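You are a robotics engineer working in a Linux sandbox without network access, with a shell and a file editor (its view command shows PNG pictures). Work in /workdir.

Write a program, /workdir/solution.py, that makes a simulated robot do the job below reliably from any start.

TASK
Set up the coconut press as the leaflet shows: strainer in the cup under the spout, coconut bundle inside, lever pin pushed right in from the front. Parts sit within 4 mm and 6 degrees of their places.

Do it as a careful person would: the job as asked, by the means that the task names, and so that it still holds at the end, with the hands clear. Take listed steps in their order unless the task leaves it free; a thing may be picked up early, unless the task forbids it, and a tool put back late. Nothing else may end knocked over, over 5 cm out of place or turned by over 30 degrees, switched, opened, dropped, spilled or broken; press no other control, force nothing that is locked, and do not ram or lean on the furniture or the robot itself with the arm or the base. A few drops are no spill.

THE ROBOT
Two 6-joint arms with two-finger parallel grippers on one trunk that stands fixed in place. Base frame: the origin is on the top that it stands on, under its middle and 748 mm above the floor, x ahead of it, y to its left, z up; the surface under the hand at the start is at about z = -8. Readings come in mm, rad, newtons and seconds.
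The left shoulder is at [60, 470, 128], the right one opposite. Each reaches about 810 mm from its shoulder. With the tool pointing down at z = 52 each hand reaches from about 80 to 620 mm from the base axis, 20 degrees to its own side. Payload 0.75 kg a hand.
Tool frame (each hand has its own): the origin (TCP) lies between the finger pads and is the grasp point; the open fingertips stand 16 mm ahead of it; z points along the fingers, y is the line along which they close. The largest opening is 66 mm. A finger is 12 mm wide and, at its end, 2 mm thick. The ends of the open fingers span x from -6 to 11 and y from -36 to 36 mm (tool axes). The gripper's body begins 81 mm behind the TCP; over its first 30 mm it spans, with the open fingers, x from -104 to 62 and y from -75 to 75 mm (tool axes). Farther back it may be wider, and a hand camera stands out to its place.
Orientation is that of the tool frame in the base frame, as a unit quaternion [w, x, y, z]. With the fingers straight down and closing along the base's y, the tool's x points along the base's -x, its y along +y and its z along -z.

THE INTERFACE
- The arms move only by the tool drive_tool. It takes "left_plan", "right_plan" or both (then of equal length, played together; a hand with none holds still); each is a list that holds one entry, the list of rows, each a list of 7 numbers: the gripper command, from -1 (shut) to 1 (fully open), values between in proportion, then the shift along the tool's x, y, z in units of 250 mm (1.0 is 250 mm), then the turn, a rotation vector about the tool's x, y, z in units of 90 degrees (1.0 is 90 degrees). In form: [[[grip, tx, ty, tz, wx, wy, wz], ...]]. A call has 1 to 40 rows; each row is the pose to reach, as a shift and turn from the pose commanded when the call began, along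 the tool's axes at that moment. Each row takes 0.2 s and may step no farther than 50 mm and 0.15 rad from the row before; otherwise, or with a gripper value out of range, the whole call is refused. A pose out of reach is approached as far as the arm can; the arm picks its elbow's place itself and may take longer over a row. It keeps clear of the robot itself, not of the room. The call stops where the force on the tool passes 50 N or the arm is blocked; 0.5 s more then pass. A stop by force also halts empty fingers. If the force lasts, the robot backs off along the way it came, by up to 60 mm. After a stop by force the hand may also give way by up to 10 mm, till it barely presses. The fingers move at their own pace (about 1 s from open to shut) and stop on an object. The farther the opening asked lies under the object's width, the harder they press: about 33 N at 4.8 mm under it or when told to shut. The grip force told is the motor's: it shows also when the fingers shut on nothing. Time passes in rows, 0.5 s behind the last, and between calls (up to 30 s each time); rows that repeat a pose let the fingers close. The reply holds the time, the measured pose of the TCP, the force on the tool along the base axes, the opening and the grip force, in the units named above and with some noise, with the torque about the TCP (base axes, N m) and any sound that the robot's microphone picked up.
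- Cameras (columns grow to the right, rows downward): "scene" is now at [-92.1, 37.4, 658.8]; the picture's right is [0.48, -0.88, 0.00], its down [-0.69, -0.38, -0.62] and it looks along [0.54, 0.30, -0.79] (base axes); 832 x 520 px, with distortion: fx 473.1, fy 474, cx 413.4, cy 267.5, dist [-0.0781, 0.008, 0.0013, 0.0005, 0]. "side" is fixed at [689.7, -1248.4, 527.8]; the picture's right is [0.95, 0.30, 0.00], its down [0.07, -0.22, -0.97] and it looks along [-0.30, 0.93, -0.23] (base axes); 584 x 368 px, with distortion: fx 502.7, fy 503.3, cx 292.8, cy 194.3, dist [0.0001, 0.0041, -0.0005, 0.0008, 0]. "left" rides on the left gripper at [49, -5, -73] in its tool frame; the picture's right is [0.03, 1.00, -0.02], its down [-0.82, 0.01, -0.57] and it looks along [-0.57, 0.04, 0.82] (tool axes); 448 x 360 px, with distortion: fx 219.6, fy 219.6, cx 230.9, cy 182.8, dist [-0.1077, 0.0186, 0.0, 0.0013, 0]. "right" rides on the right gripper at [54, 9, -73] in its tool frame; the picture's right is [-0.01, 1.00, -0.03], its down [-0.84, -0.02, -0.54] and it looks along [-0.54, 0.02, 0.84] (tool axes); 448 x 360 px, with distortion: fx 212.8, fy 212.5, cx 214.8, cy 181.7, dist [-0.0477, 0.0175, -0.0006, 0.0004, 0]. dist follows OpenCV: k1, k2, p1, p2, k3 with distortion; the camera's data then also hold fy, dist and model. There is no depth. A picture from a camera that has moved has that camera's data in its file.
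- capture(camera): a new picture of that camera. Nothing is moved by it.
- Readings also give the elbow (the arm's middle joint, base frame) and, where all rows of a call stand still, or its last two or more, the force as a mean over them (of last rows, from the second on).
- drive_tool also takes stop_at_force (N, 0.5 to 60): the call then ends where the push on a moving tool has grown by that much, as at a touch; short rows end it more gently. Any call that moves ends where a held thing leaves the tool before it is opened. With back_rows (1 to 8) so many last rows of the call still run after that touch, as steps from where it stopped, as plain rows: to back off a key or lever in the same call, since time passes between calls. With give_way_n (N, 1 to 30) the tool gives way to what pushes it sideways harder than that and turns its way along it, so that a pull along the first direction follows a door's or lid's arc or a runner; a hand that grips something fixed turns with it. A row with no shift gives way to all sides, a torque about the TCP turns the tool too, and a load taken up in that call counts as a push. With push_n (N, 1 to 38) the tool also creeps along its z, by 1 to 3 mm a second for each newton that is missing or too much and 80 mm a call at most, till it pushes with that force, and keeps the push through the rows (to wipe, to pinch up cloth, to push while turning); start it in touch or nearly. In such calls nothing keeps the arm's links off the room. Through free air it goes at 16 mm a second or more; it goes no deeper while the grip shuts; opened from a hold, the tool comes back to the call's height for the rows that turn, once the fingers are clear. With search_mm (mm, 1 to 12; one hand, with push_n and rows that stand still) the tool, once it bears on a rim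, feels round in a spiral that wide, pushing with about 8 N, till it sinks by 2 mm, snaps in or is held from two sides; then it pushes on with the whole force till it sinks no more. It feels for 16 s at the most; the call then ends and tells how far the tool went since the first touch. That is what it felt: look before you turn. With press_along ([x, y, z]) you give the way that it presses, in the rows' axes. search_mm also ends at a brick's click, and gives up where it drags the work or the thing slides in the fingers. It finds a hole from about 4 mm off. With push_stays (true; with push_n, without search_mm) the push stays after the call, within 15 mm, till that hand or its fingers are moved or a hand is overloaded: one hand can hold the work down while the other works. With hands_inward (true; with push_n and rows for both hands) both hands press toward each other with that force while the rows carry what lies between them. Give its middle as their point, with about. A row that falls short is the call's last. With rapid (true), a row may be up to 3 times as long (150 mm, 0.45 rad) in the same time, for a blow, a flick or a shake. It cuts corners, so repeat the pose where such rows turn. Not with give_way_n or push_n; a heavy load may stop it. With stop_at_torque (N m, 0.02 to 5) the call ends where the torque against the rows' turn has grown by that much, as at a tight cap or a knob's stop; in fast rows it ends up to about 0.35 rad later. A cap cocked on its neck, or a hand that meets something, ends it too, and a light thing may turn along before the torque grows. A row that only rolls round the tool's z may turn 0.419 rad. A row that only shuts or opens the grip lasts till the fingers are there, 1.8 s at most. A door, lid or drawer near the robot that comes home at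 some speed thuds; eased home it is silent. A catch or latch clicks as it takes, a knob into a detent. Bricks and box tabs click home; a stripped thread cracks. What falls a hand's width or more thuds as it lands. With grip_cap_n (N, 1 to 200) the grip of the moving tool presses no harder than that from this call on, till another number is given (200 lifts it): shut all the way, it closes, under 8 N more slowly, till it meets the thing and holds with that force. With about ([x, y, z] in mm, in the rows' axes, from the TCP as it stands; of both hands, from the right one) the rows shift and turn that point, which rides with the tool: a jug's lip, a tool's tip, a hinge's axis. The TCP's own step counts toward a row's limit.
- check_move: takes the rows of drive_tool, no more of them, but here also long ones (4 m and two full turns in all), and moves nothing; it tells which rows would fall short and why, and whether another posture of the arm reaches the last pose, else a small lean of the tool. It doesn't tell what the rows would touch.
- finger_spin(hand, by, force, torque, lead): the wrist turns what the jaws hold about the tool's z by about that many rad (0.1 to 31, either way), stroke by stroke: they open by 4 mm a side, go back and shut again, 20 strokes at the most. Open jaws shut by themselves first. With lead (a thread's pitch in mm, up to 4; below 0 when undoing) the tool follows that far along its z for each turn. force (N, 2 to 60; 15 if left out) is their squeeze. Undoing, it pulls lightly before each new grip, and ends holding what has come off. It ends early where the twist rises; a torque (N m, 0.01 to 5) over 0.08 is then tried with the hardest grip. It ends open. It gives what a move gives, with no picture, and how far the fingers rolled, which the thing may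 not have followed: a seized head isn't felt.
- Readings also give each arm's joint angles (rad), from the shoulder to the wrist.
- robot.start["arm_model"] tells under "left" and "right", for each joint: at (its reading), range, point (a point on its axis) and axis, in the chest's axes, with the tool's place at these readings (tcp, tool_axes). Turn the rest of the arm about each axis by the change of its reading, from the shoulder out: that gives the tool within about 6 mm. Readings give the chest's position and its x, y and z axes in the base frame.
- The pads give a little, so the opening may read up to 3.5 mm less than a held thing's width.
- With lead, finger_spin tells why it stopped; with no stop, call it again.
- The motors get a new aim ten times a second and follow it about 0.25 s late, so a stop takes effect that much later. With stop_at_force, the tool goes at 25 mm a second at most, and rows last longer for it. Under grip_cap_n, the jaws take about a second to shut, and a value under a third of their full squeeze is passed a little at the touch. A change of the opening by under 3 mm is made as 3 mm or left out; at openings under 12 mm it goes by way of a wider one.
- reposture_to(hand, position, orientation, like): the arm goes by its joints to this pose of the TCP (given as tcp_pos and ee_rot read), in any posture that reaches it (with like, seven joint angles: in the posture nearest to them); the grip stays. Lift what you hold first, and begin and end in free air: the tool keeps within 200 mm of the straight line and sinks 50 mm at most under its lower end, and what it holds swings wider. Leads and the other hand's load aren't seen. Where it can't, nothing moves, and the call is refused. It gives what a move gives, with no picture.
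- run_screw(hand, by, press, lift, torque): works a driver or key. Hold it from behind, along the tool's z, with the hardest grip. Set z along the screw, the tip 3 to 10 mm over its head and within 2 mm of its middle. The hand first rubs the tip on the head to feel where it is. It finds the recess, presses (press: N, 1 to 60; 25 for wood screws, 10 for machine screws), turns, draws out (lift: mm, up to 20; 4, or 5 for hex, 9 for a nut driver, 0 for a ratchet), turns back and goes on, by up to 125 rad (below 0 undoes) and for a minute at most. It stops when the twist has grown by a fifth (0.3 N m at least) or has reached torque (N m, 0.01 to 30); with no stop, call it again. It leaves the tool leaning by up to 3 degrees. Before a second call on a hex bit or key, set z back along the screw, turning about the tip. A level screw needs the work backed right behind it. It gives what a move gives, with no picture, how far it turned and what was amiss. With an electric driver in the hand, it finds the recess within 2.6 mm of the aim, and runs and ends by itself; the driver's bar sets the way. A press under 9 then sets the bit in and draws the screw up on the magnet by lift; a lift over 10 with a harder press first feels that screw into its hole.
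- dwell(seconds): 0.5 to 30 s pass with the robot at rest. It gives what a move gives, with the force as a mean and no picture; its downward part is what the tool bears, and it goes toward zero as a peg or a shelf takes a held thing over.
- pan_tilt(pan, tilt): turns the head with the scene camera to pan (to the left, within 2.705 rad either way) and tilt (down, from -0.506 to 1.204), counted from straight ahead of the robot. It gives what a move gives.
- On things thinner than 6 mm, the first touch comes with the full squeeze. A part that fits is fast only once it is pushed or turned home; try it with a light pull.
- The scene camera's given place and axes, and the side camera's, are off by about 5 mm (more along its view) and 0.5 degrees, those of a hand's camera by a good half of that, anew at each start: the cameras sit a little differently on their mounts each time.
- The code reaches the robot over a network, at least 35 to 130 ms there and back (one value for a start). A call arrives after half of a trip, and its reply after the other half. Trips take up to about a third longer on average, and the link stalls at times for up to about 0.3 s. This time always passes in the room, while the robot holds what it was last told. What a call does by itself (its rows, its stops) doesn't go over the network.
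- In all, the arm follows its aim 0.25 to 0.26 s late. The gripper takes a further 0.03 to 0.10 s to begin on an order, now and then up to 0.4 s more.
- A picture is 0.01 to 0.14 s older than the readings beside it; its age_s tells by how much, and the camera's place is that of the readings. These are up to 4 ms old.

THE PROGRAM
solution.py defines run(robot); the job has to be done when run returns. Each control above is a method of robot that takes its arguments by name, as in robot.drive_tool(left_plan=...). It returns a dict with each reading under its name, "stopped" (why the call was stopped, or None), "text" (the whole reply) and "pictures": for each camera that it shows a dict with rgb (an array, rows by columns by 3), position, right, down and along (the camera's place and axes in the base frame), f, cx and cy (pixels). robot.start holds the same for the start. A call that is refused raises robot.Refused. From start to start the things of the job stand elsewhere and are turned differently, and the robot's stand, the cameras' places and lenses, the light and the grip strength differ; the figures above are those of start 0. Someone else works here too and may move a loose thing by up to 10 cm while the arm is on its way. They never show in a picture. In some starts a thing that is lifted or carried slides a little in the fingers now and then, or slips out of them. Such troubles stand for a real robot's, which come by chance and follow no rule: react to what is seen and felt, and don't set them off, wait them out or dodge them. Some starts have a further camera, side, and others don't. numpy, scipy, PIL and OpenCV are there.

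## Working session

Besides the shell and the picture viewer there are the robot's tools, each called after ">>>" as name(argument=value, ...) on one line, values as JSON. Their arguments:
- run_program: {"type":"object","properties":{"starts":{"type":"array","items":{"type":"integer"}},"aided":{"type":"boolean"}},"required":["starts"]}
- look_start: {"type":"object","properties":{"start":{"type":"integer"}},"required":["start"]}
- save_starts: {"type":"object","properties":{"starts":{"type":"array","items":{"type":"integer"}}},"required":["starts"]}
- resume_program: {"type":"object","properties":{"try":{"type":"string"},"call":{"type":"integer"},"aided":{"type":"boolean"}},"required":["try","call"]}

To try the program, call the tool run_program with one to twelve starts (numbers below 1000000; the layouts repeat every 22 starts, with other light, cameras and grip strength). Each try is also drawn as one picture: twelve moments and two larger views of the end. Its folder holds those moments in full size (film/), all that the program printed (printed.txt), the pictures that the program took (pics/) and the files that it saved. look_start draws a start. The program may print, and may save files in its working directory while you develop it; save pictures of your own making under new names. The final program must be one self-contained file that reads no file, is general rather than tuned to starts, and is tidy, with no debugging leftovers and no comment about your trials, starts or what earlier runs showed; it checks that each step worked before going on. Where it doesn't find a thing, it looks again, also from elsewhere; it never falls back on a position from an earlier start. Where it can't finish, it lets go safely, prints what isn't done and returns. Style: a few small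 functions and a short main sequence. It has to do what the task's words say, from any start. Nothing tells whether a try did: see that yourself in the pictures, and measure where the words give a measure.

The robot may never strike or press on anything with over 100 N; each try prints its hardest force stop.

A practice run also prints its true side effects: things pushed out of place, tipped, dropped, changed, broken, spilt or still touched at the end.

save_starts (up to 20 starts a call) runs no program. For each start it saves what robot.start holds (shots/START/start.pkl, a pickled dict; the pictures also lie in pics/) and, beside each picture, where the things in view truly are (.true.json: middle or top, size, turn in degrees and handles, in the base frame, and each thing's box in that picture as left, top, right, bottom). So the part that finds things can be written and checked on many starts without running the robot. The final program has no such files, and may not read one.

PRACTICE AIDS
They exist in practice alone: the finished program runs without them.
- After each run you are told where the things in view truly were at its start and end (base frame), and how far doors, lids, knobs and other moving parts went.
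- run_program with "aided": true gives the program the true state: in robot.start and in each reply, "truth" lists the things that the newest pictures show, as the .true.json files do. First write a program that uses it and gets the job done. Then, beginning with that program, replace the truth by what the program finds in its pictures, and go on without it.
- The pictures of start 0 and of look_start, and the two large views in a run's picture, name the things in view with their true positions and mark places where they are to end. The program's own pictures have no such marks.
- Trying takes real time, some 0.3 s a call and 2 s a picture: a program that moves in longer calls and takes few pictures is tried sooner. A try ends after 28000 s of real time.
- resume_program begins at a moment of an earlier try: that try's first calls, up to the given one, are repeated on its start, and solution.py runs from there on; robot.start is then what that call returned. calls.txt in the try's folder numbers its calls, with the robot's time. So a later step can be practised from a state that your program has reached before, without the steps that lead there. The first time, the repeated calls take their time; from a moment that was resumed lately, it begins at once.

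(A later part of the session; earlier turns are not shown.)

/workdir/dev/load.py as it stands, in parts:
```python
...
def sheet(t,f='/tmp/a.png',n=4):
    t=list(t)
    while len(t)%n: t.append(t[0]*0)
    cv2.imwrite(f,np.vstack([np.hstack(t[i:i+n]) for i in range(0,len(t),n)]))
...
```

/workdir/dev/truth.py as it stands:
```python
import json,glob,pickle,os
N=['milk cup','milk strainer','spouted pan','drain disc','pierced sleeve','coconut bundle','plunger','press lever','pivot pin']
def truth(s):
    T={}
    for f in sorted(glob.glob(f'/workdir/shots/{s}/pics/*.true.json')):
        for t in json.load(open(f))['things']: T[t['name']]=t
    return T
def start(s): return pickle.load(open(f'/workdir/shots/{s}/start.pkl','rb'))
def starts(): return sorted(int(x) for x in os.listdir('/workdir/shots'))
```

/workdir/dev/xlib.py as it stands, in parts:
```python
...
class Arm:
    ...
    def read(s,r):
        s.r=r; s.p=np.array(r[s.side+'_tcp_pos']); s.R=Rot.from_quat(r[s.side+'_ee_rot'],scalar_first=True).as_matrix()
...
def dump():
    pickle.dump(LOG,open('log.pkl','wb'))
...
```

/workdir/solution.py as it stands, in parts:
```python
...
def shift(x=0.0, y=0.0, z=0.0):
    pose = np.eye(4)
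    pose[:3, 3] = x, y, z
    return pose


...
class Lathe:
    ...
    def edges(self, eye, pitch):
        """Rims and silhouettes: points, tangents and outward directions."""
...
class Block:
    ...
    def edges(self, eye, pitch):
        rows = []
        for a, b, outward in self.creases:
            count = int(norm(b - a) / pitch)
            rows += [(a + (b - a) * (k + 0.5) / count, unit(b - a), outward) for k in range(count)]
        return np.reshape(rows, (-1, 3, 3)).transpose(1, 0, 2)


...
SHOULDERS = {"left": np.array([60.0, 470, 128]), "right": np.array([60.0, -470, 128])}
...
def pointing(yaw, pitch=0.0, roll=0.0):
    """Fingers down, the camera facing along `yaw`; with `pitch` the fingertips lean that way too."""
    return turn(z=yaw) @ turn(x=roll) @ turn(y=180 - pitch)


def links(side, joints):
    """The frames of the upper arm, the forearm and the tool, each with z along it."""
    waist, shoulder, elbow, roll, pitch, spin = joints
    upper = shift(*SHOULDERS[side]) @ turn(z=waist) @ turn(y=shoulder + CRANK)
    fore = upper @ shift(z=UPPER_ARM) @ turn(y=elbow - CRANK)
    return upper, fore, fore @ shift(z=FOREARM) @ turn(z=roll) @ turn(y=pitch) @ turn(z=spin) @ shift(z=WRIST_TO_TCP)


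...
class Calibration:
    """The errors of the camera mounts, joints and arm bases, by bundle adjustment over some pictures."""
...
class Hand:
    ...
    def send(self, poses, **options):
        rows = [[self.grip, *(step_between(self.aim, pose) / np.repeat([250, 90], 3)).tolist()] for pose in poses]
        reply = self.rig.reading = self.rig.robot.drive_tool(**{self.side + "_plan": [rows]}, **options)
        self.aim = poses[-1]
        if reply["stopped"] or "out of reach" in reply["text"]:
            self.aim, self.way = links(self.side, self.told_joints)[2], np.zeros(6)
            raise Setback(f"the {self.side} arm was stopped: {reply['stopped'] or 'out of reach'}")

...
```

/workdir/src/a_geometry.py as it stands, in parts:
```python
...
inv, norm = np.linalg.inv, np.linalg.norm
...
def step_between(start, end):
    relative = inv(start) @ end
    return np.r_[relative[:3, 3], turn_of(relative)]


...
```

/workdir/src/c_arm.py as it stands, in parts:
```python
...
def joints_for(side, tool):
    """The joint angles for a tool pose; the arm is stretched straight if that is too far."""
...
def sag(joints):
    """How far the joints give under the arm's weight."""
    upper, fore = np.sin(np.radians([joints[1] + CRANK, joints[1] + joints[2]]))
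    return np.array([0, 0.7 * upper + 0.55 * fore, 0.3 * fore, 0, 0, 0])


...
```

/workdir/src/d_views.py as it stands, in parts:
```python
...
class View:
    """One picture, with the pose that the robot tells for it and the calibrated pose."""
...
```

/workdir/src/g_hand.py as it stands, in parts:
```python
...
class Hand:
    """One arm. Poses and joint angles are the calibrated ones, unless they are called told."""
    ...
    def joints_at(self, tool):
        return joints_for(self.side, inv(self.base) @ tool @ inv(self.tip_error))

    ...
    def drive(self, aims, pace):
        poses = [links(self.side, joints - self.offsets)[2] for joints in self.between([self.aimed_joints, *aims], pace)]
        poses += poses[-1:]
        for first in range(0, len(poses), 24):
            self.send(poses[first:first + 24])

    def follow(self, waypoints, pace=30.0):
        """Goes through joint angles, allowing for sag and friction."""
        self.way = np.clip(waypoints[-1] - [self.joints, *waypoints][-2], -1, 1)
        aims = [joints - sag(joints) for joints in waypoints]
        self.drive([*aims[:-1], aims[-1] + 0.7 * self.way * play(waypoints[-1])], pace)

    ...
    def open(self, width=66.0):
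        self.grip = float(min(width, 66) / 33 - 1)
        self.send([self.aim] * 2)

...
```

>>> run_program(starts=[0,11])

```text
start 0: the program ran to its end; ended at 235 s after 206 calls; force stops 0; side effects: none; picture: runs/008_start0/film.png
truly, at the start (base frame, mm): milk cup middle [89.0, 266.0, 15.0], turned 96.0 degrees; milk strainer middle [214.0, 499.0, 4.0], turned 137.0 degrees; spouted pan middle [343.0, 471.0, 3.0], turned -63.0 degrees; drain disc middle [416.0, 352.0, -2.0], turned 73.0 degrees; pierced sleeve middle [509.0, 522.0, 27.0], turned 22.0 degrees; coconut bundle middle [224.0, -92.0, 11.0], turned -103.0 degrees; plunger middle [444.0, -93.0, 18.0], turned -55.0 degrees; press lever middle [193.0, 161.0, 5.0], turned -79.0 degrees; pivot pin middle [335.0, -13.0, 1.0], turned -73.0 degrees; powder drawer middle [290.0, -349.0, 15.0], turned -97.0 degrees; clamp plate middle [481.0, -475.0, 8.0], turned -84.0 degrees; plate rest middle [481.0, -475.0, -2.0], turned -84.0 degrees; spacer middle [291.0, -254.0, 6.0], turned -92.0 degrees; picture leaflet middle [604.0, 221.0, 123.0], turned -83.0 degrees; copper hopper middle [475.0, -249.0, 21.0], turned -99.0 degrees; wing nut middle [297.0, -202.0, 4.0], turned -46.0 degrees
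truly, at the end (base frame, mm): milk cup middle [89.0, 266.0, 15.0], turned 96.0 degrees; milk strainer middle [214.0, 499.0, 4.0], turned 137.0 degrees; spouted pan middle [343.0, 471.0, 3.0], turned -63.0 degrees; drain disc middle [416.0, 352.0, -2.0], turned 73.0 degrees; pierced sleeve middle [509.0, 522.0, 27.0], turned 22.0 degrees; coconut bundle middle [224.0, -92.0, 11.0], turned -103.0 degrees; plunger middle [444.0, -93.0, 18.0], turned -55.0 degrees; press lever middle [193.0, 161.0, 5.0], turned -79.0 degrees; pivot pin middle [335.0, -13.0, 1.0], turned -73.0 degrees; spacer middle [247.0, -185.0, 6.0], turned -70.0 degrees; wing nut middle [297.0, -202.0, 4.0], turned -46.0 degrees; wing nut middle [353.0, -194.0, 4.0], turned -37.0 degrees
[ 0.1  0.9 -0.5] -0.3
[0.1 0.8 0.1] 0.3
[ 1.1  1.1 -0.3] -0.1
[ 0.5  1.  -6.2] -1.7
[-0.2  0.5  3.9] -0.1
[ 1.5  1.3 -0.6] -0.1
[ 1.  -0.8 -0.1] 0.6
[-1.6 -0.7  1.1] -0.1
[ 0.2 -1.   1.1] -0.1

start 11: the program ran to its end; ended at 241 s after 213 calls; force stops 0; side effects: none; picture: runs/008_start11/film.png
truly, at the start (base frame, mm): milk cup middle [197.0, 365.0, 14.0], turned -82.0 degrees; milk strainer middle [278.0, 504.0, 3.0], turned -96.0 degrees; spouted pan middle [312.0, 387.0, 2.0], turned -97.0 degrees; drain disc middle [376.0, 252.0, -2.0], turned -180.0 degrees; pierced sleeve middle [314.0, -123.0, 27.0], turned -32.0 degrees; coconut bundle middle [255.0, -40.0, 11.0], turned -108.0 degrees; plunger middle [516.0, 497.0, 18.0], turned -64.0 degrees; press lever middle [144.0, 71.0, 5.0], turned -86.0 degrees; pivot pin middle [395.0, 7.0, 1.0], turned -58.0 degrees; powder drawer middle [261.0, -363.0, 16.0], turned -53.0 degrees; clamp plate middle [484.0, -530.0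, 8.0], turned -99.0 degrees; copper hopper middle [482.0, -336.0, 22.0], turned -106.0 degrees; plate rest middle [484.0, -530.0, -2.0], turned -99.0 degrees; spacer middle [247.0, -257.0, 7.0], turned -55.0 degrees; picture leaflet middle [564.0, 218.0, 130.0], turned -85.0 degrees; washing-up liquid middle [494.0, -219.0, 93.0], turned -60.0 degrees
truly, at the end (base frame, mm): milk cup middle [197.0, 365.0, 14.0], turned -82.0 degrees; milk strainer middle [278.0, 504.0, 3.0], turned -96.0 degrees; spouted pan middle [312.0, 387.0, 2.0], turned -97.0 degrees; drain disc middle [376.0, 252.0, -2.0], turned -180.0 degrees; pierced sleeve middle [314.0, -123.0, 27.0], turned -32.0 degrees; coconut bundle middle [255.0, -40.0, 11.0], turned -108.0 degrees; plunger middle [516.0, 497.0, 18.0], turned -64.0 degrees; press lever middle [144.0, 71.0, 5.0], turned -86.0 degrees; pivot pin middle [395.0, 7.0, 1.0], turned -58.0 degrees; spacer middle [266.0, -170.0, 7.0], turned -66.0 degrees; picture leaflet middle [564.0, 218.0, 130.0], turned -85.0 degrees
[-0.3  0.1  0.7] -0.4
[-0.3  0.1 -0.1] -0.4
[0.  0.2 0.6] -0.1
[-0.6 -0.2 -6.1] 0.1
[-1.5  1.   4.8] 0.4
[ 1.3  1.5 -0.5] -2.5
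[ 1.2 -1.2  0.7] -0.3
[ 0.1 -0.1  0.6] -0.1
[-0.4 -1.1  0.6] -0.8
```

```bash
cd /workdir/dev && cat > t.py <<'E'
from load import *
T=[]
for s in (0,11):
    LOG,pics=pickle.load(open(f'../runs/008_start{s}/log.pkl','rb')); last=None; o=''
    for tag,t,tool,w,q0,q,a in LOG:
        e=(tool-t)[:3,3]
        if tag!=last: o+=('\n' if tag=='settle' else ' | ')+tag[0]
        last=tag; o+=' %.0f/%.0f'%(10*norm(e[:2]),10*e[2])
    print(o)
    for p,tool in pics: T.append((255*(cv2.resize(p['rgb'][::-1,::-1,::-1][:300,74:374],None,fx=2.2,fy=2.2,interpolation=cv2.INTER_CUBIC)/255.)**.6).astype(np.uint8))
sheet(T,n=2)
E
python t.py
```

```text
s 3/-9 9/12 7/1 8/1 11/-5 13/-5 | a 10/12 7/1 7/-11 5/1 6/0 4/3 | c 6/-1 5/2 22/2 10/2 7/-9 7/-3 | u 9/3 6/-6 2/0
s 3/-1 | a 11/-0 6/-7 7/4 5/5 5/2 9/-5 | c 8/1 5/-1 1/-3 1/-0 7/4 2/3 | u 8/-6 8/-7 5/9
s 10/-2 8/-9 9/3 2/7 6/3 3/-6 | a 8/-6 16/15 4/-7 2/1 | c 5/5 4/2 4/4 2/-6 4/-2 19/-5 | u 22/-6 14/7 4/-3
s 12/20 5/7 8/-15 9/5 9/31 7/3 | a 5/0 7/2 1/5 16/-24 14/11 2/-4 | c 6/-3 6/-2 6/-1 6/12 6/-6 1/-17 | u 7/11 6/-13 4/-1 4/-8 4/-8 6/14
s 9/-46 9/-6 11/-25 18/14 11/-13 9/-12 | a 9/18 11/-23 7/45 10/-2 8/-12 5/16 | c 10/-26 6/15 6/-5 2/14 2/-23 4/-1 | u 7/12 9/-11 2/-9 3/11
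s 7/-11 33/11 16/-33 5/7 8/-3 7/22 | a 7/3 3/-35 5/11 20/21 7/-5 14/-19 | c 2/-4 3/28 6/-1 3/-5 18/-9 7/-1 | u 10/-16 5/3 3/28
s 7/0 9/-3 14/-5 11/-11 1/8 7/9 | a 7/2 9/-7 11/9 14/-9 6/8 1/1 | c 4/7 7/-1 1/2 3/-3 9/-0 9/0 | u 12/-11 10/-13 8/3 11/8
s 11/-4 11/-22 1/8 6/5 7/-7 13/12 | a 9/-9 5/7 6/-6 8/-14 1/6 4/15 | c 6/-19 9/17 10/2 1/7 3/-11 5/13 7/-1 | u 9/-25 4/11 8/-6 2/-3
s 6/-9 4/-26 9/4 1/12 5/4 7/2 | a 7/-9 8/-11 1/-3 | c 10/5 7/17 4/7 4/0 4/-7 11/9 3/-1 | u 12/-19 12/-4 4/1 3/12

s 3/-10 8/-7 14/-3 14/15 10/-5 7/-9 | a 15/14 9/4 18/-14 14/11 13/-14 10/5 | c 12/1 13/6 4/-1 7/-2 6/5 8/-1 7/-4 | u 12/0 16/-0 2/-3 5/4
s 4/-1 10/-13 17/9 10/-4 13/13 11/-10 | a 16/6 11/-8 9/12 4/-9 10/-0 7/9 | c 19/-10 21/2 17/-5 7/5 4/1 6/-6 | u 13/5 7/-6 12/3
s 1/-4 | a 13/2 19/-10 15/8 10/-12 17/13 14/-13 | c 12/2 13/0 3/-4 7/7 3/3 7/-1 | u 12/3 3/-13 3/2 5/8
s 7/18 4/30 11/9 18/2 15/-31 9/8 | a 10/20 8/-13 3/11 14/-1 14/-27 18/28 | c 9/-15 11/-17 12/26 10/-2 9/7 8/-26 | u 9/5 7/13 10/-19 14/1
s 14/-62 7/-17 17/-21 17/23 17/-18 12/35 | a 6/-5 8/-5 15/-16 12/-17 1/-10 9/8 | c 13/-1 2/6 13/5 17/-11 13/2 6/24 1/1 | u 11/-23 3/2 7/52
s 1/-15 20/15 7/-20 17/3 11/18 25/-18 | a 9/3 13/-3 8/9 4/-17 13/6 21/-18 | c 10/16 9/5 7/6 10/-12 15/9 5/-31 | u 8/4 13/19 4/-8 11/16
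s 7/-1 6/-14 11/-1 15/-8 21/18 17/6 | a 6/-14 12/-5 5/2 8/7 6/1 14/12 | c 14/1 3/2 5/-7 4/-4 4/-5 5/-3 | u 6/-3 7/-1 6/-2 5/3
s 9/-8 11/-8 11/-8 4/-2 2/9 12/19 | a 11/-4 4/4 6/-6 5/-1 7/1 6/-8 | c 5/19 7/-1 9/-1 7/8 5/-15 1/10 5/-1 | u 6/-15 5/-4 12/-3 3/1
s 5/-5 5/-4 12/-12 9/-2 6/0 7/19 | a 10/-19 5/15 7/2 8/4 2/-10 4/-5 | c 4/12 7/9 7/5 3/-8 8/8 4/-4 6/-8 | u 5/-18 5/3 3/0 0/-4
```

View /tmp/a.png

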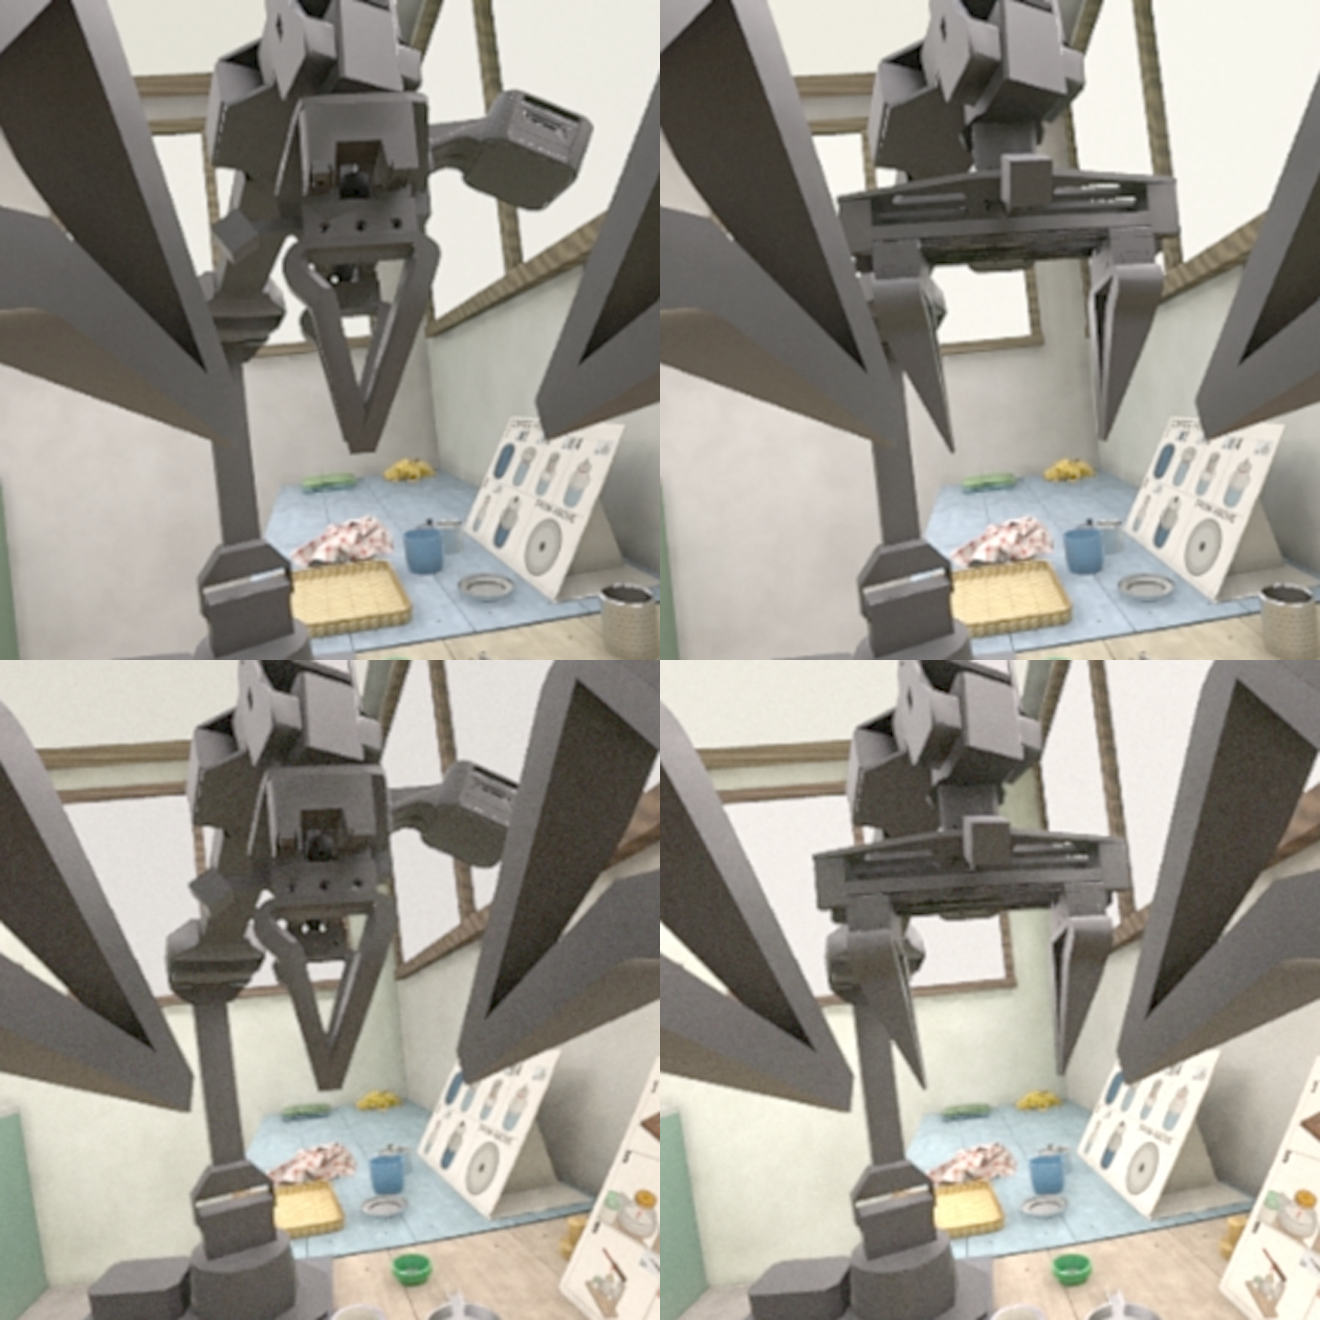

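```bash
cd /workdir/dev && cat > t.py <<'E'
from load import *
im=np.full((1200,1800,3),255,np.uint8)
for b,(s,part) in enumerate(((0,0),(11,0),(0,1),(11,1))):
    LOG,pics=pickle.load(open(f'../runs/008_start{s}/log.pkl','rb'))
    LOG=[l for l in LOG if (l[1][1,3]>150 if part==0 else -60<l[1][1,3]<150)]
    for j in range(6):
        o=np.array([150+300*j,150+300*b]); k=200 if j in(0,3,4,5) else 90
        cv2.line(im,o+[-140,0],o+[140,0],(200,200,200)); cv2.line(im,o+[0,-140],o+[0,140],(200,200,200)); cv2.line(im,o+[-140,140],o+[140,-140],(200,200,200))
        for tag,t,tool,w,q0,q,a in LOG:
            p=np.array([a[j]-q0[j]+sag(q)[j],-(q[j]-q0[j])])*k
            if abs(p).max()<150: cv2.circle(im,(p+o).astype(int),2,(255,0,0) if tag in('creep','up') else (0,0,255),-1)
cv2.imwrite('/tmp/a.png',im)
LOG,pics=pickle.load(open(f'../runs/008_start11/log.pkl','rb'))
for tag,t,tool,w,q0,q,a in LOG[:14]: print(tag[0],'want',(w-q0)[:5],'lean',(a-q0+sag(q))[:5],'got',(q-q0)[:5])
E
python t.py
```

```text
s want [-0.07  0.07  0.06  0.17 -0.16] lean [-0.29  0.47  0.48  0.48 -0.45] got [-0.33  0.29  0.06  0.46 -0.16]
s want [ 0.26 -0.22  0.01 -0.29  0.  ] lean [ 0.59 -0.77  0.42 -0.55 -0.28] got [ 0.14 -0.1   0.04 -0.36 -0.06]
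s want [ 0.12 -0.12 -0.03  0.07  0.06] lean [ 0.56 -0.8   0.38  0.17 -0.23] got [ 0.4  -0.31  0.22  0.05 -0.17]
s want [-0.29  0.19 -0.25  0.02  0.22] lean [-0.41  0.44 -0.89  0.12  0.45] got [-0.25  0.04 -0.4  -0.05  0.04]
s want [-0.03  0.15  0.15  0.07  0.18] lean [-0.19  0.55  0.46  0.24  0.59] got [-0.03  0.26  0.15  0.04  0.49]
s want [ 0.   -0.11  0.    0.03 -0.3 ] lean [-0.16 -0.56  0.31  0.2  -0.49] got [-0.08 -0.03  0.11  0.15 -0.26]
a want [ 0.    0.02 -0.32 -0.12  0.07] lean [-0.08 -0.52 -0.91 -0.36  0.13] got [ 0.07 -0.01 -0.58 -0.17  0.03]
a want [-0.07  0.03  0.26  0.05  0.03] lean [-0.22 -0.52  0.72 -0.19  0.09] got [-0.11 -0.03  0.23 -0.15 -0.02]
a want [0.04 0.06 0.03 0.19 0.05] lean [0.21 0.31 0.49 0.44 0.11] got [0.05 0.05 0.32 0.41 0.07]
a want [-0.02  0.02 -0.29 -0.22 -0.02] lean [ 0.16  0.27 -0.92 -0.48  0.04] got [ 0.11  0.05 -0.56 -0.5  -0.  ]
a want [-0.13 -0.04  0.26  0.29 -0.02] lean [-0.37  0.22  0.7   0.6   0.04] got [-0.21  0.07  0.44  0.43  0.09]
a want [ 0.09 -0.1  -0.18 -0.14 -0.11] lean [ 0.22 -0.68 -0.72 -0.26 -0.45] got [ 0.14 -0.06 -0.33 -0.34 -0.14]
c want [-0.05  0.12  0.49  0.19 -0.47] lean [-0.26  0.23  0.89  0.56 -0.78] got [ 0.02 -0.02  0.6   0.44 -0.56]
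c want [-0.07  0.34  0.28 -0.24 -0.5 ] lean [-0.36  0.59  0.56 -0.41 -0.71] got [-0.15  0.33  0.16 -0.51 -0.42]
```

View /tmp/a.png

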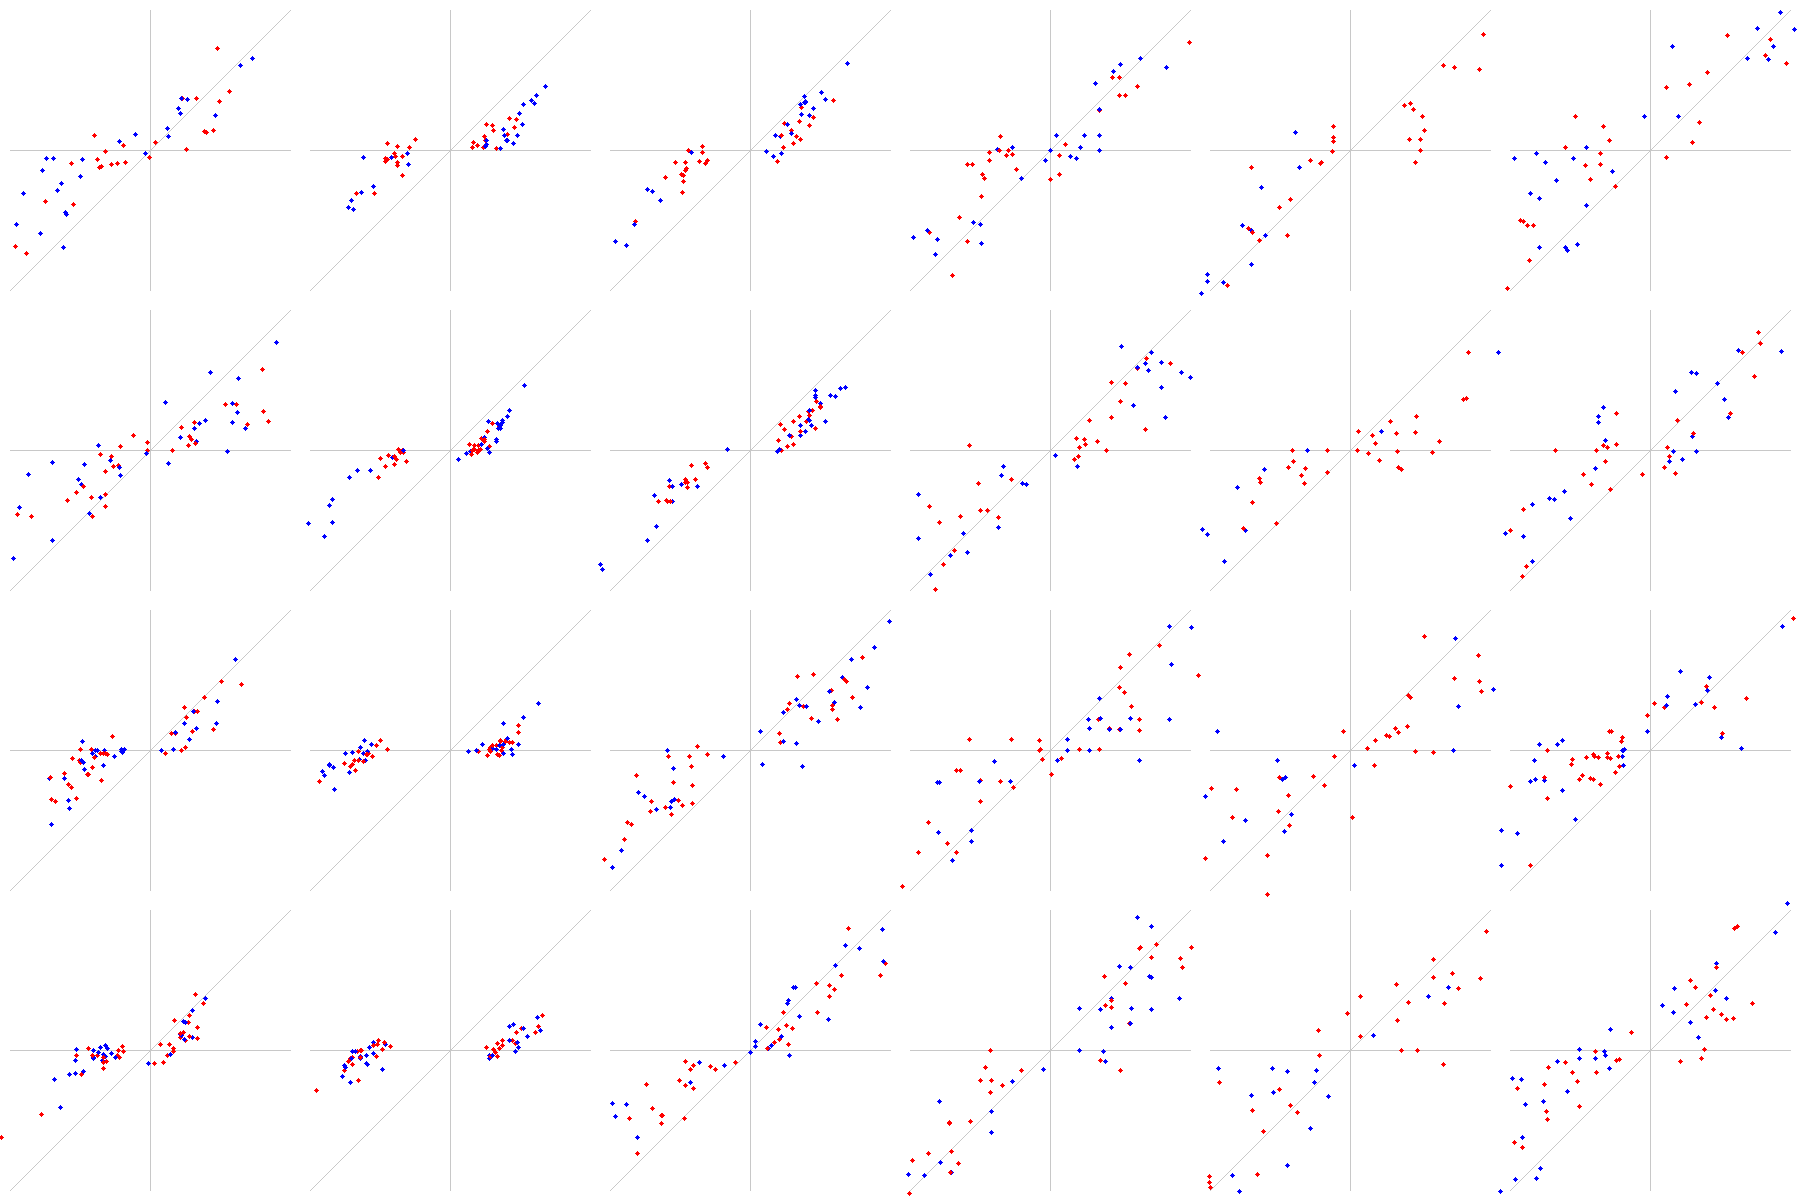

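```bash
cd /workdir
cat > dev/x5.py <<'E'

import pickle
class Rig0:
    def __init__(s,robot): s.robot=robot; s.reading=robot.start; s.calibration=Calibration(); s.hands={k:Hand(s,k) for k in SHOULDERS}
def P(*v): return shift(*v[:3])@pointing(*v[3:])
def run(robot):
    g=Rig0(robot); h=g.hands['left']; LOG=[]
    h.follow([h.joints_at(P(230,150,280,-30)),h.joints_at(P(210,130,150,-30))]); a0=h.aimed_joints
    def log(): LOG.append((g.reading['t'],h.aimed_joints-a0,h.joints-a0,np.degrees(np.delete(g.reading['left_joint angles'],2))*[-1,1,1,-1,1,-1]-a0,g.reading['left_tcp_pos']))
    for d in (.8,1.1,.3,0,.6,1.2,1.3):
        h.drive([a0+d],8); log()
        for k in range(5): g.reading=robot.dwell(seconds=.5); log()
    for d in np.r_[np.arange(1.2,-1.3,-.1),np.arange(-1.2,1.3,.1),np.arange(1.2,-1.3,-.1)]:
        h.drive([a0+d],8); log()
    pickle.dump(LOG,open('log.pkl','wb'))
E
cat src/*.py dev/x5.py > solution.py
```

```text
(no output)
```

>>> run_program(starts=[11])

```text
start 11: the program ran to its end; ended at 123 s after 118 calls; force stops 0; side effects: none; picture: runs/009_start11/film.png
truly, at the start (base frame, mm): milk cup middle [197.0, 365.0, 14.0], turned -82.0 degrees; milk strainer middle [278.0, 504.0, 3.0], turned -96.0 degrees; spouted pan middle [312.0, 387.0, 2.0], turned -97.0 degrees; drain disc middle [376.0, 252.0, -2.0], turned -180.0 degrees; pierced sleeve middle [314.0, -123.0, 27.0], turned -32.0 degrees; coconut bundle middle [255.0, -40.0, 11.0], turned -108.0 degrees; plunger middle [516.0, 497.0, 18.0], turned -64.0 degrees; press lever middle [144.0, 71.0, 5.0], turned -86.0 degrees; pivot pin middle [395.0, 7.0, 1.0], turned -58.0 degrees; powder drawer middle [261.0, -363.0, 16.0], turned -53.0 degrees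; clamp plate middle [484.0, -530.0, 8.0], turned -99.0 degrees; copper hopper middle [482.0, -336.0, 22.0], turned -106.0 degrees; plate rest middle [484.0, -530.0, -2.0], turned -99.0 degrees; spacer middle [247.0, -257.0, 7.0], turned -55.0 degrees; picture leaflet middle [564.0, 218.0, 130.0], turned -85.0 degrees; washing-up liquid middle [494.0, -219.0, 93.0], turned -60.0 degrees
truly, at the end (base frame, mm): milk cup middle [197.0, 365.0, 14.0], turned -82.0 degrees; milk strainer middle [278.0, 504.0, 3.0], turned -96.0 degrees; spouted pan middle [312.0, 387.0, 2.0], turned -97.0 degrees; drain disc middle [376.0, 252.0, -2.0], turned -180.0 degrees; pierced sleeve middle [314.0, -123.0, 27.0], turned -32.0 degrees; coconut bundle middle [255.0, -40.0, 11.0], turned -108.0 degrees; plunger middle [516.0, 497.0, 18.0], turned -64.0 degrees; press lever middle [144.0, 71.0, 5.0], turned -86.0 degrees; pivot pin middle [395.0, 7.0, 1.0], turned -58.0 degrees; spacer middle [266.0, -170.0, 7.0], turned -66.0 degrees; powder drawer middle [261.0, -363.0, 16.0], turned -53.0 degrees; clamp plate middle [484.0, -530.0, 8.0], turned -99.0 degrees; picture leaflet middle [564.0, 218.0, 130.0], turned -85.0 degrees; copper hopper middle [482.0, -336.0, 22.0], turned -106.0 degrees; plate rest middle [484.0, -530.0, -2.0], turned -99.0 degrees; spacer middle [247.0, -257.0, 7.0], turned -55.0 degrees
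```

```bash
cd /workdir/dev && cat > t.py <<'E'
from load import *
t,A,Q,Q2,X=map(np.array,zip(*pickle.load(open(sorted(glob.glob('../runs/*_start11/log.pkl'))[-1],'rb'))))
im=np.full((1380,1800,3),255,np.uint8)
for j in range(6):
    for Y,col in ((A,(180,180,180)),(Q,(255,0,0)),(Q2,(0,0,255))):
        P=np.c_[10+np.arange(len(t))*15,130+j*225-Y[:,j]*85].astype(np.int32); cv2.polylines(im,[P],False,col,1,cv2.LINE_AA)
        for p in P: cv2.circle(im,p,2,col,-1)
cv2.imwrite('/tmp/a.png',im); print(t[:8]); print((X[:24]-X[0]).T)
E
python t.py
```

```text
[ 4.4  5.5  6.5  7.6  8.7  9.8 10.8 11.8]
[[ 0.   0.   0.   0.   0.   0.   2.1  2.1  2.1  2.1  2.1  2.1 -1.8 -1.8 -1.8 -1.8 -1.8 -1.8 -3.3 -3.3 -3.3 -3.3 -3.3 -3.3]
 [ 0.   0.1  0.1  0.1  0.1  0.1  3.6  3.6  3.6  3.6  3.6  3.6 -0.3 -0.3 -0.3 -0.3 -0.3 -0.3 -4.  -4.  -4.  -4.  -4.  -4. ]
 [ 0.   0.   0.   0.   0.   0.  -3.2 -3.2 -3.2 -3.2 -3.2 -3.2 -3.5 -3.5 -3.5 -3.5 -3.5 -3.5 -2.1 -2.1 -2.1 -2.1 -2.1 -2.1]]
```

View /tmp/a.png

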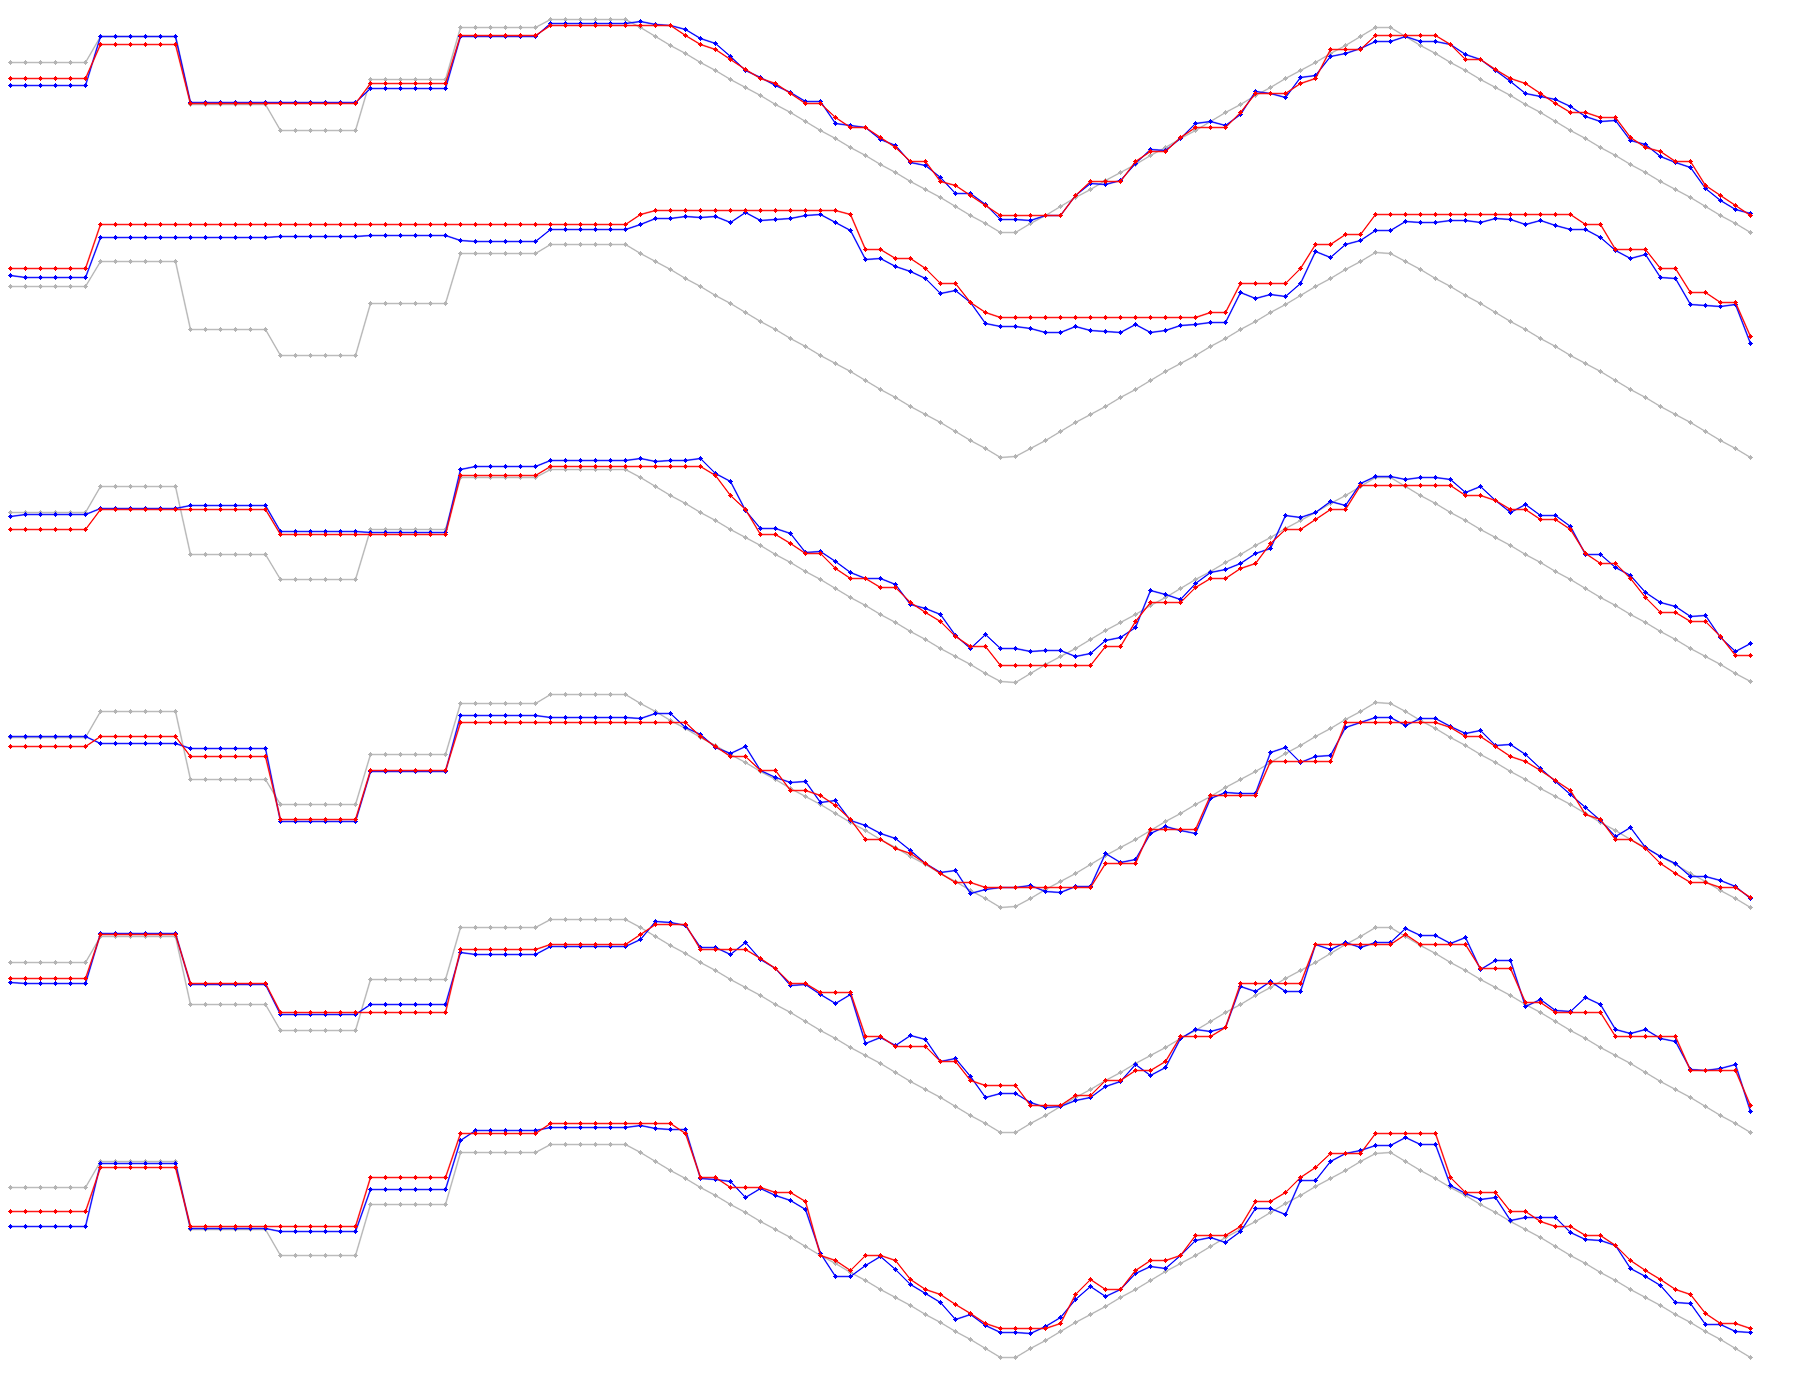

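```bash
cd /workdir && python - <<'E'
s=open('dev/x5.py').read()
s=s[:s.index('    for d in (.8')]+'''    def go(a,hold): h.send([links('left',a)[2]]*(1+hold)); log()
    w=np.array([1,-1,1,1,-1,1.]); a=a0.copy()
    for hold,sg in ((0,1),(5,-1),(1,1),(1,-1)):
        for k in range(18): a=a+w*sg*(.7 if k else 2); go(a,hold)
    for k in range(8): h.send([h.aim]*2); log()
    for k in range(12): a=a-w*.01; go(a,1)
    pickle.dump(LOG,open('log.pkl','wb'))
'''
open('dev/x5.py','w').write(s.replace('P(210,130,150,-30)','P(180,130,150,-30)').replace('-a0',''))
E
cat src/*.py dev/x5.py > solution.py
```

```text
(no output)
```

>>> run_program(starts=[0])

```text
start 0: the program ran to its end; ended at 107 s after 93 calls; force stops 0; side effects: none; picture: runs/010_start0/film.png
truly, at the start (base frame, mm): milk cup middle [89.0, 266.0, 15.0], turned 96.0 degrees; milk strainer middle [214.0, 499.0, 4.0], turned 137.0 degrees; spouted pan middle [343.0, 471.0, 3.0], turned -63.0 degrees; drain disc middle [416.0, 352.0, -2.0], turned 73.0 degrees; pierced sleeve middle [509.0, 522.0, 27.0], turned 22.0 degrees; coconut bundle middle [224.0, -92.0, 11.0], turned -103.0 degrees; plunger middle [444.0, -93.0, 18.0], turned -55.0 degrees; press lever middle [193.0, 161.0, 5.0], turned -79.0 degrees; pivot pin middle [335.0, -13.0, 1.0], turned -73.0 degrees; powder drawer middle [290.0, -349.0, 15.0], turned -97.0 degrees; clamp plate middle [481.0, -475.0, 8.0], turned -84.0 degrees; plate rest middle [481.0, -475.0, -2.0], turned -84.0 degrees; spacer middle [291.0, -254.0, 6.0], turned -92.0 degrees; picture leaflet middle [604.0, 221.0, 123.0], turned -83.0 degrees; copper hopper middle [475.0, -249.0, 21.0], turned -99.0 degrees; wing nut middle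 [297.0, -202.0, 4.0], turned -46.0 degrees
truly, at the end (base frame, mm): milk cup middle [89.0, 266.0, 15.0], turned 96.0 degrees; milk strainer middle [214.0, 499.0, 4.0], turned 137.0 degrees; spouted pan middle [343.0, 471.0, 3.0], turned -63.0 degrees; drain disc middle [416.0, 352.0, -2.0], turned 73.0 degrees; pierced sleeve middle [509.0, 522.0, 27.0], turned 22.0 degrees; coconut bundle middle [224.0, -92.0, 11.0], turned -103.0 degrees; plunger middle [444.0, -93.0, 18.0], turned -55.0 degrees; press lever middle [193.0, 161.0, 5.0], turned -79.0 degrees; pivot pin middle [335.0, -13.0, 1.0], turned -73.0 degrees; powder drawer middle [290.0, -349.0, 15.0], turned -97.0 degrees; spacer middle [247.0, -185.0, 6.0], turned -70.0 degrees; clamp plate middle [481.0, -475.0, 8.0], turned -84.0 degrees; plate rest middle [481.0, -475.0, -2.0], turned -84.0 degrees; wing nut middle [297.0, -202.0, 4.0], turned -46.0 degrees; spacer middle [291.0, -254.0, 6.0], turned -92.0 degrees; wing nut middle [353.0, -194.0, 4.0], turned -37.0 degrees
```

```bash
cd /workdir/dev && cat > t.py <<'E'
from load import *
t,A,Q,Q2,X=map(np.array,zip(*pickle.load(open(sorted(glob.glob('../runs/*_start0/log.pkl'))[-1],'rb'))))
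for k in range(4):
    i=np.arange(18*k+1,18*k+18); r=(Q2-A)[i]; B=np.c_[np.ones(17),i]; r-=B@np.linalg.lstsq(B,r)[0]
    c=np.array([step_between(links('left',q-d)[2],links('left',q)[2]) for q,d in zip(Q2[i],r)])
    print(r.std(0),c.std(0),'lag1',(c[1:]*c[:-1]).mean(0)/c.var(0),(A-Q2)[i].mean(0))
print((X[71:]-X[71]).T); print((Q-Q2).mean(0),(Q-Q2).std(0)); d=X-np.array([links('left',q)[2][:3,3] for q in Q2]); print(d.mean(0),d.std(0))
E
python t.py
```

```text
[0.09 0.1  0.13 0.13 0.13 0.18] [0.34 0.46 0.32 0.11 0.12 0.15] lag1 [-0.   -0.25  0.13  0.05 -0.24 -0.56] [ 0.06 -1.4   0.16  0.31 -0.34  0.02]
[0.1  0.09 0.09 0.13 0.1  0.18] [0.48 0.39 0.35 0.12 0.1  0.15] lag1 [-0.24 -0.28  0.27 -0.54 -0.22 -0.22] [-0.12 -0.27 -0.76 -0.08  0.17 -0.19]
[0.09 0.1  0.13 0.07 0.16 0.18] [0.42 0.33 0.37 0.07 0.12 0.14] lag1 [ 0.16  0.04  0.34 -0.24 -0.2  -0.21] [ 0.06 -1.38  0.08  0.19 -0.17  0.11]
[0.1  0.09 0.13 0.14 0.12 0.2 ] [0.43 0.3  0.35 0.09 0.14 0.12] lag1 [ 0.22 -0.13  0.24 -0.29 -0.29 -0.33] [-0.13 -0.27 -0.79 -0.14  0.19 -0.11]
[[ 0.   0.3  0.3  0.3  0.3  0.3  0.3  0.3  0.3  0.3 -0.4 -0.3 -0.3 -0.3 -0.3 -0.3 -1.4 -1.4 -1.4 -1.4 -1.4]
 [ 0.  -0.1 -0.1 -0.1 -0.1 -0.1 -0.1 -0.1 -0.1 -0.1 -0.3 -0.5 -0.5 -0.5 -0.5 -0.5 -0.8 -0.8 -0.8 -0.8 -0.8]
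 [ 0.   0.1  0.1  0.1  0.1  0.1  0.1  0.2  0.2  0.2 -0.2 -0.1 -0.1 -0.1 -0.1 -0.1 -0.3 -0.3 -0.3 -0.3 -0.3]]
[ 0.   -0.12  0.08  0.03 -0.   -0.04] [0.05 0.05 0.06 0.06 0.06 0.08]
[-0.09  0.41  0.29] [0.3  0.24 0.27]
```

```bash
cd /workdir
cd dev && cat > t.py <<'E'
from load import *
for s in (0,7,11):
    L=pickle.load(open(glob.glob(f'/workdir/runs/00[67]_start{s}/log.pkl')[0],'rb'))
    M=[m for m in L['moves'] if m['tag']=='survey']
    for side,sg in (('left',[-1,1,1,-1,1,-1]),('right',1)):
        R=[(np.degrees(np.delete(m['r'][side+'_joint angles'],2))*sg,m['told'],View(c,p,None).told) for m,(c,p,*_) in zip(M,L['views']) if c==side]
        d=np.array([joints_for(side,t)-q for q,t,c in R]); o=''
        for T in ([inv(links(side,q+d.mean(0))[2])@c for q,t,c in R],[inv(t)@c for q,t,c in R]): o+=str(np.std([step_between(T[0],x) for x in T],0))
        print(s,side,d.mean(0),d.std(0),o)
E
python t.py
```

```text
0 left [ 0.01 -0.08  0.03  0.01  0.02 -0.06] [0.08 0.05 0.07 0.08 0.04 0.08] [0.24 0.17 0.31 0.05 0.1  0.06][0.14 0.19 0.17 0.03 0.07 0.04]
0 right [-0.01 -0.13  0.08  0.05 -0.02  0.01] [0.05 0.04 0.06 0.06 0.03 0.04] [0.13 0.12 0.29 0.07 0.05 0.07][0.21 0.19 0.16 0.1  0.04 0.07]
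7 left [-0.02 -0.07  0.01  0.02  0.02 -0.09] [0.05 0.05 0.05 0.08 0.05 0.09] [0.08 0.24 0.26 0.05 0.06 0.04][0.17 0.11 0.16 0.03 0.05 0.06]
7 right [ 0.01 -0.12  0.07  0.02 -0.03 -0.01] [0.05 0.03 0.03 0.05 0.08 0.03] [0.19 0.19 0.23 0.05 0.05 0.06][0.07 0.21 0.11 0.04 0.03 0.05]
11 left [-0.01 -0.07  0.04  0.03  0.05 -0.09] [0.04 0.06 0.05 0.06 0.04 0.06] [0.22 0.15 0.2  0.05 0.05 0.03][0.13 0.23 0.18 0.06 0.06 0.06]
11 right [ 0.   -0.08  0.06 -0.01  0.01  0.04] [0.03 0.06 0.08 0.04 0.08 0.08] [0.09 0.15 0.33 0.05 0.05 0.06][0.21 0.08 0.09 0.04 0.06 0.06]
```

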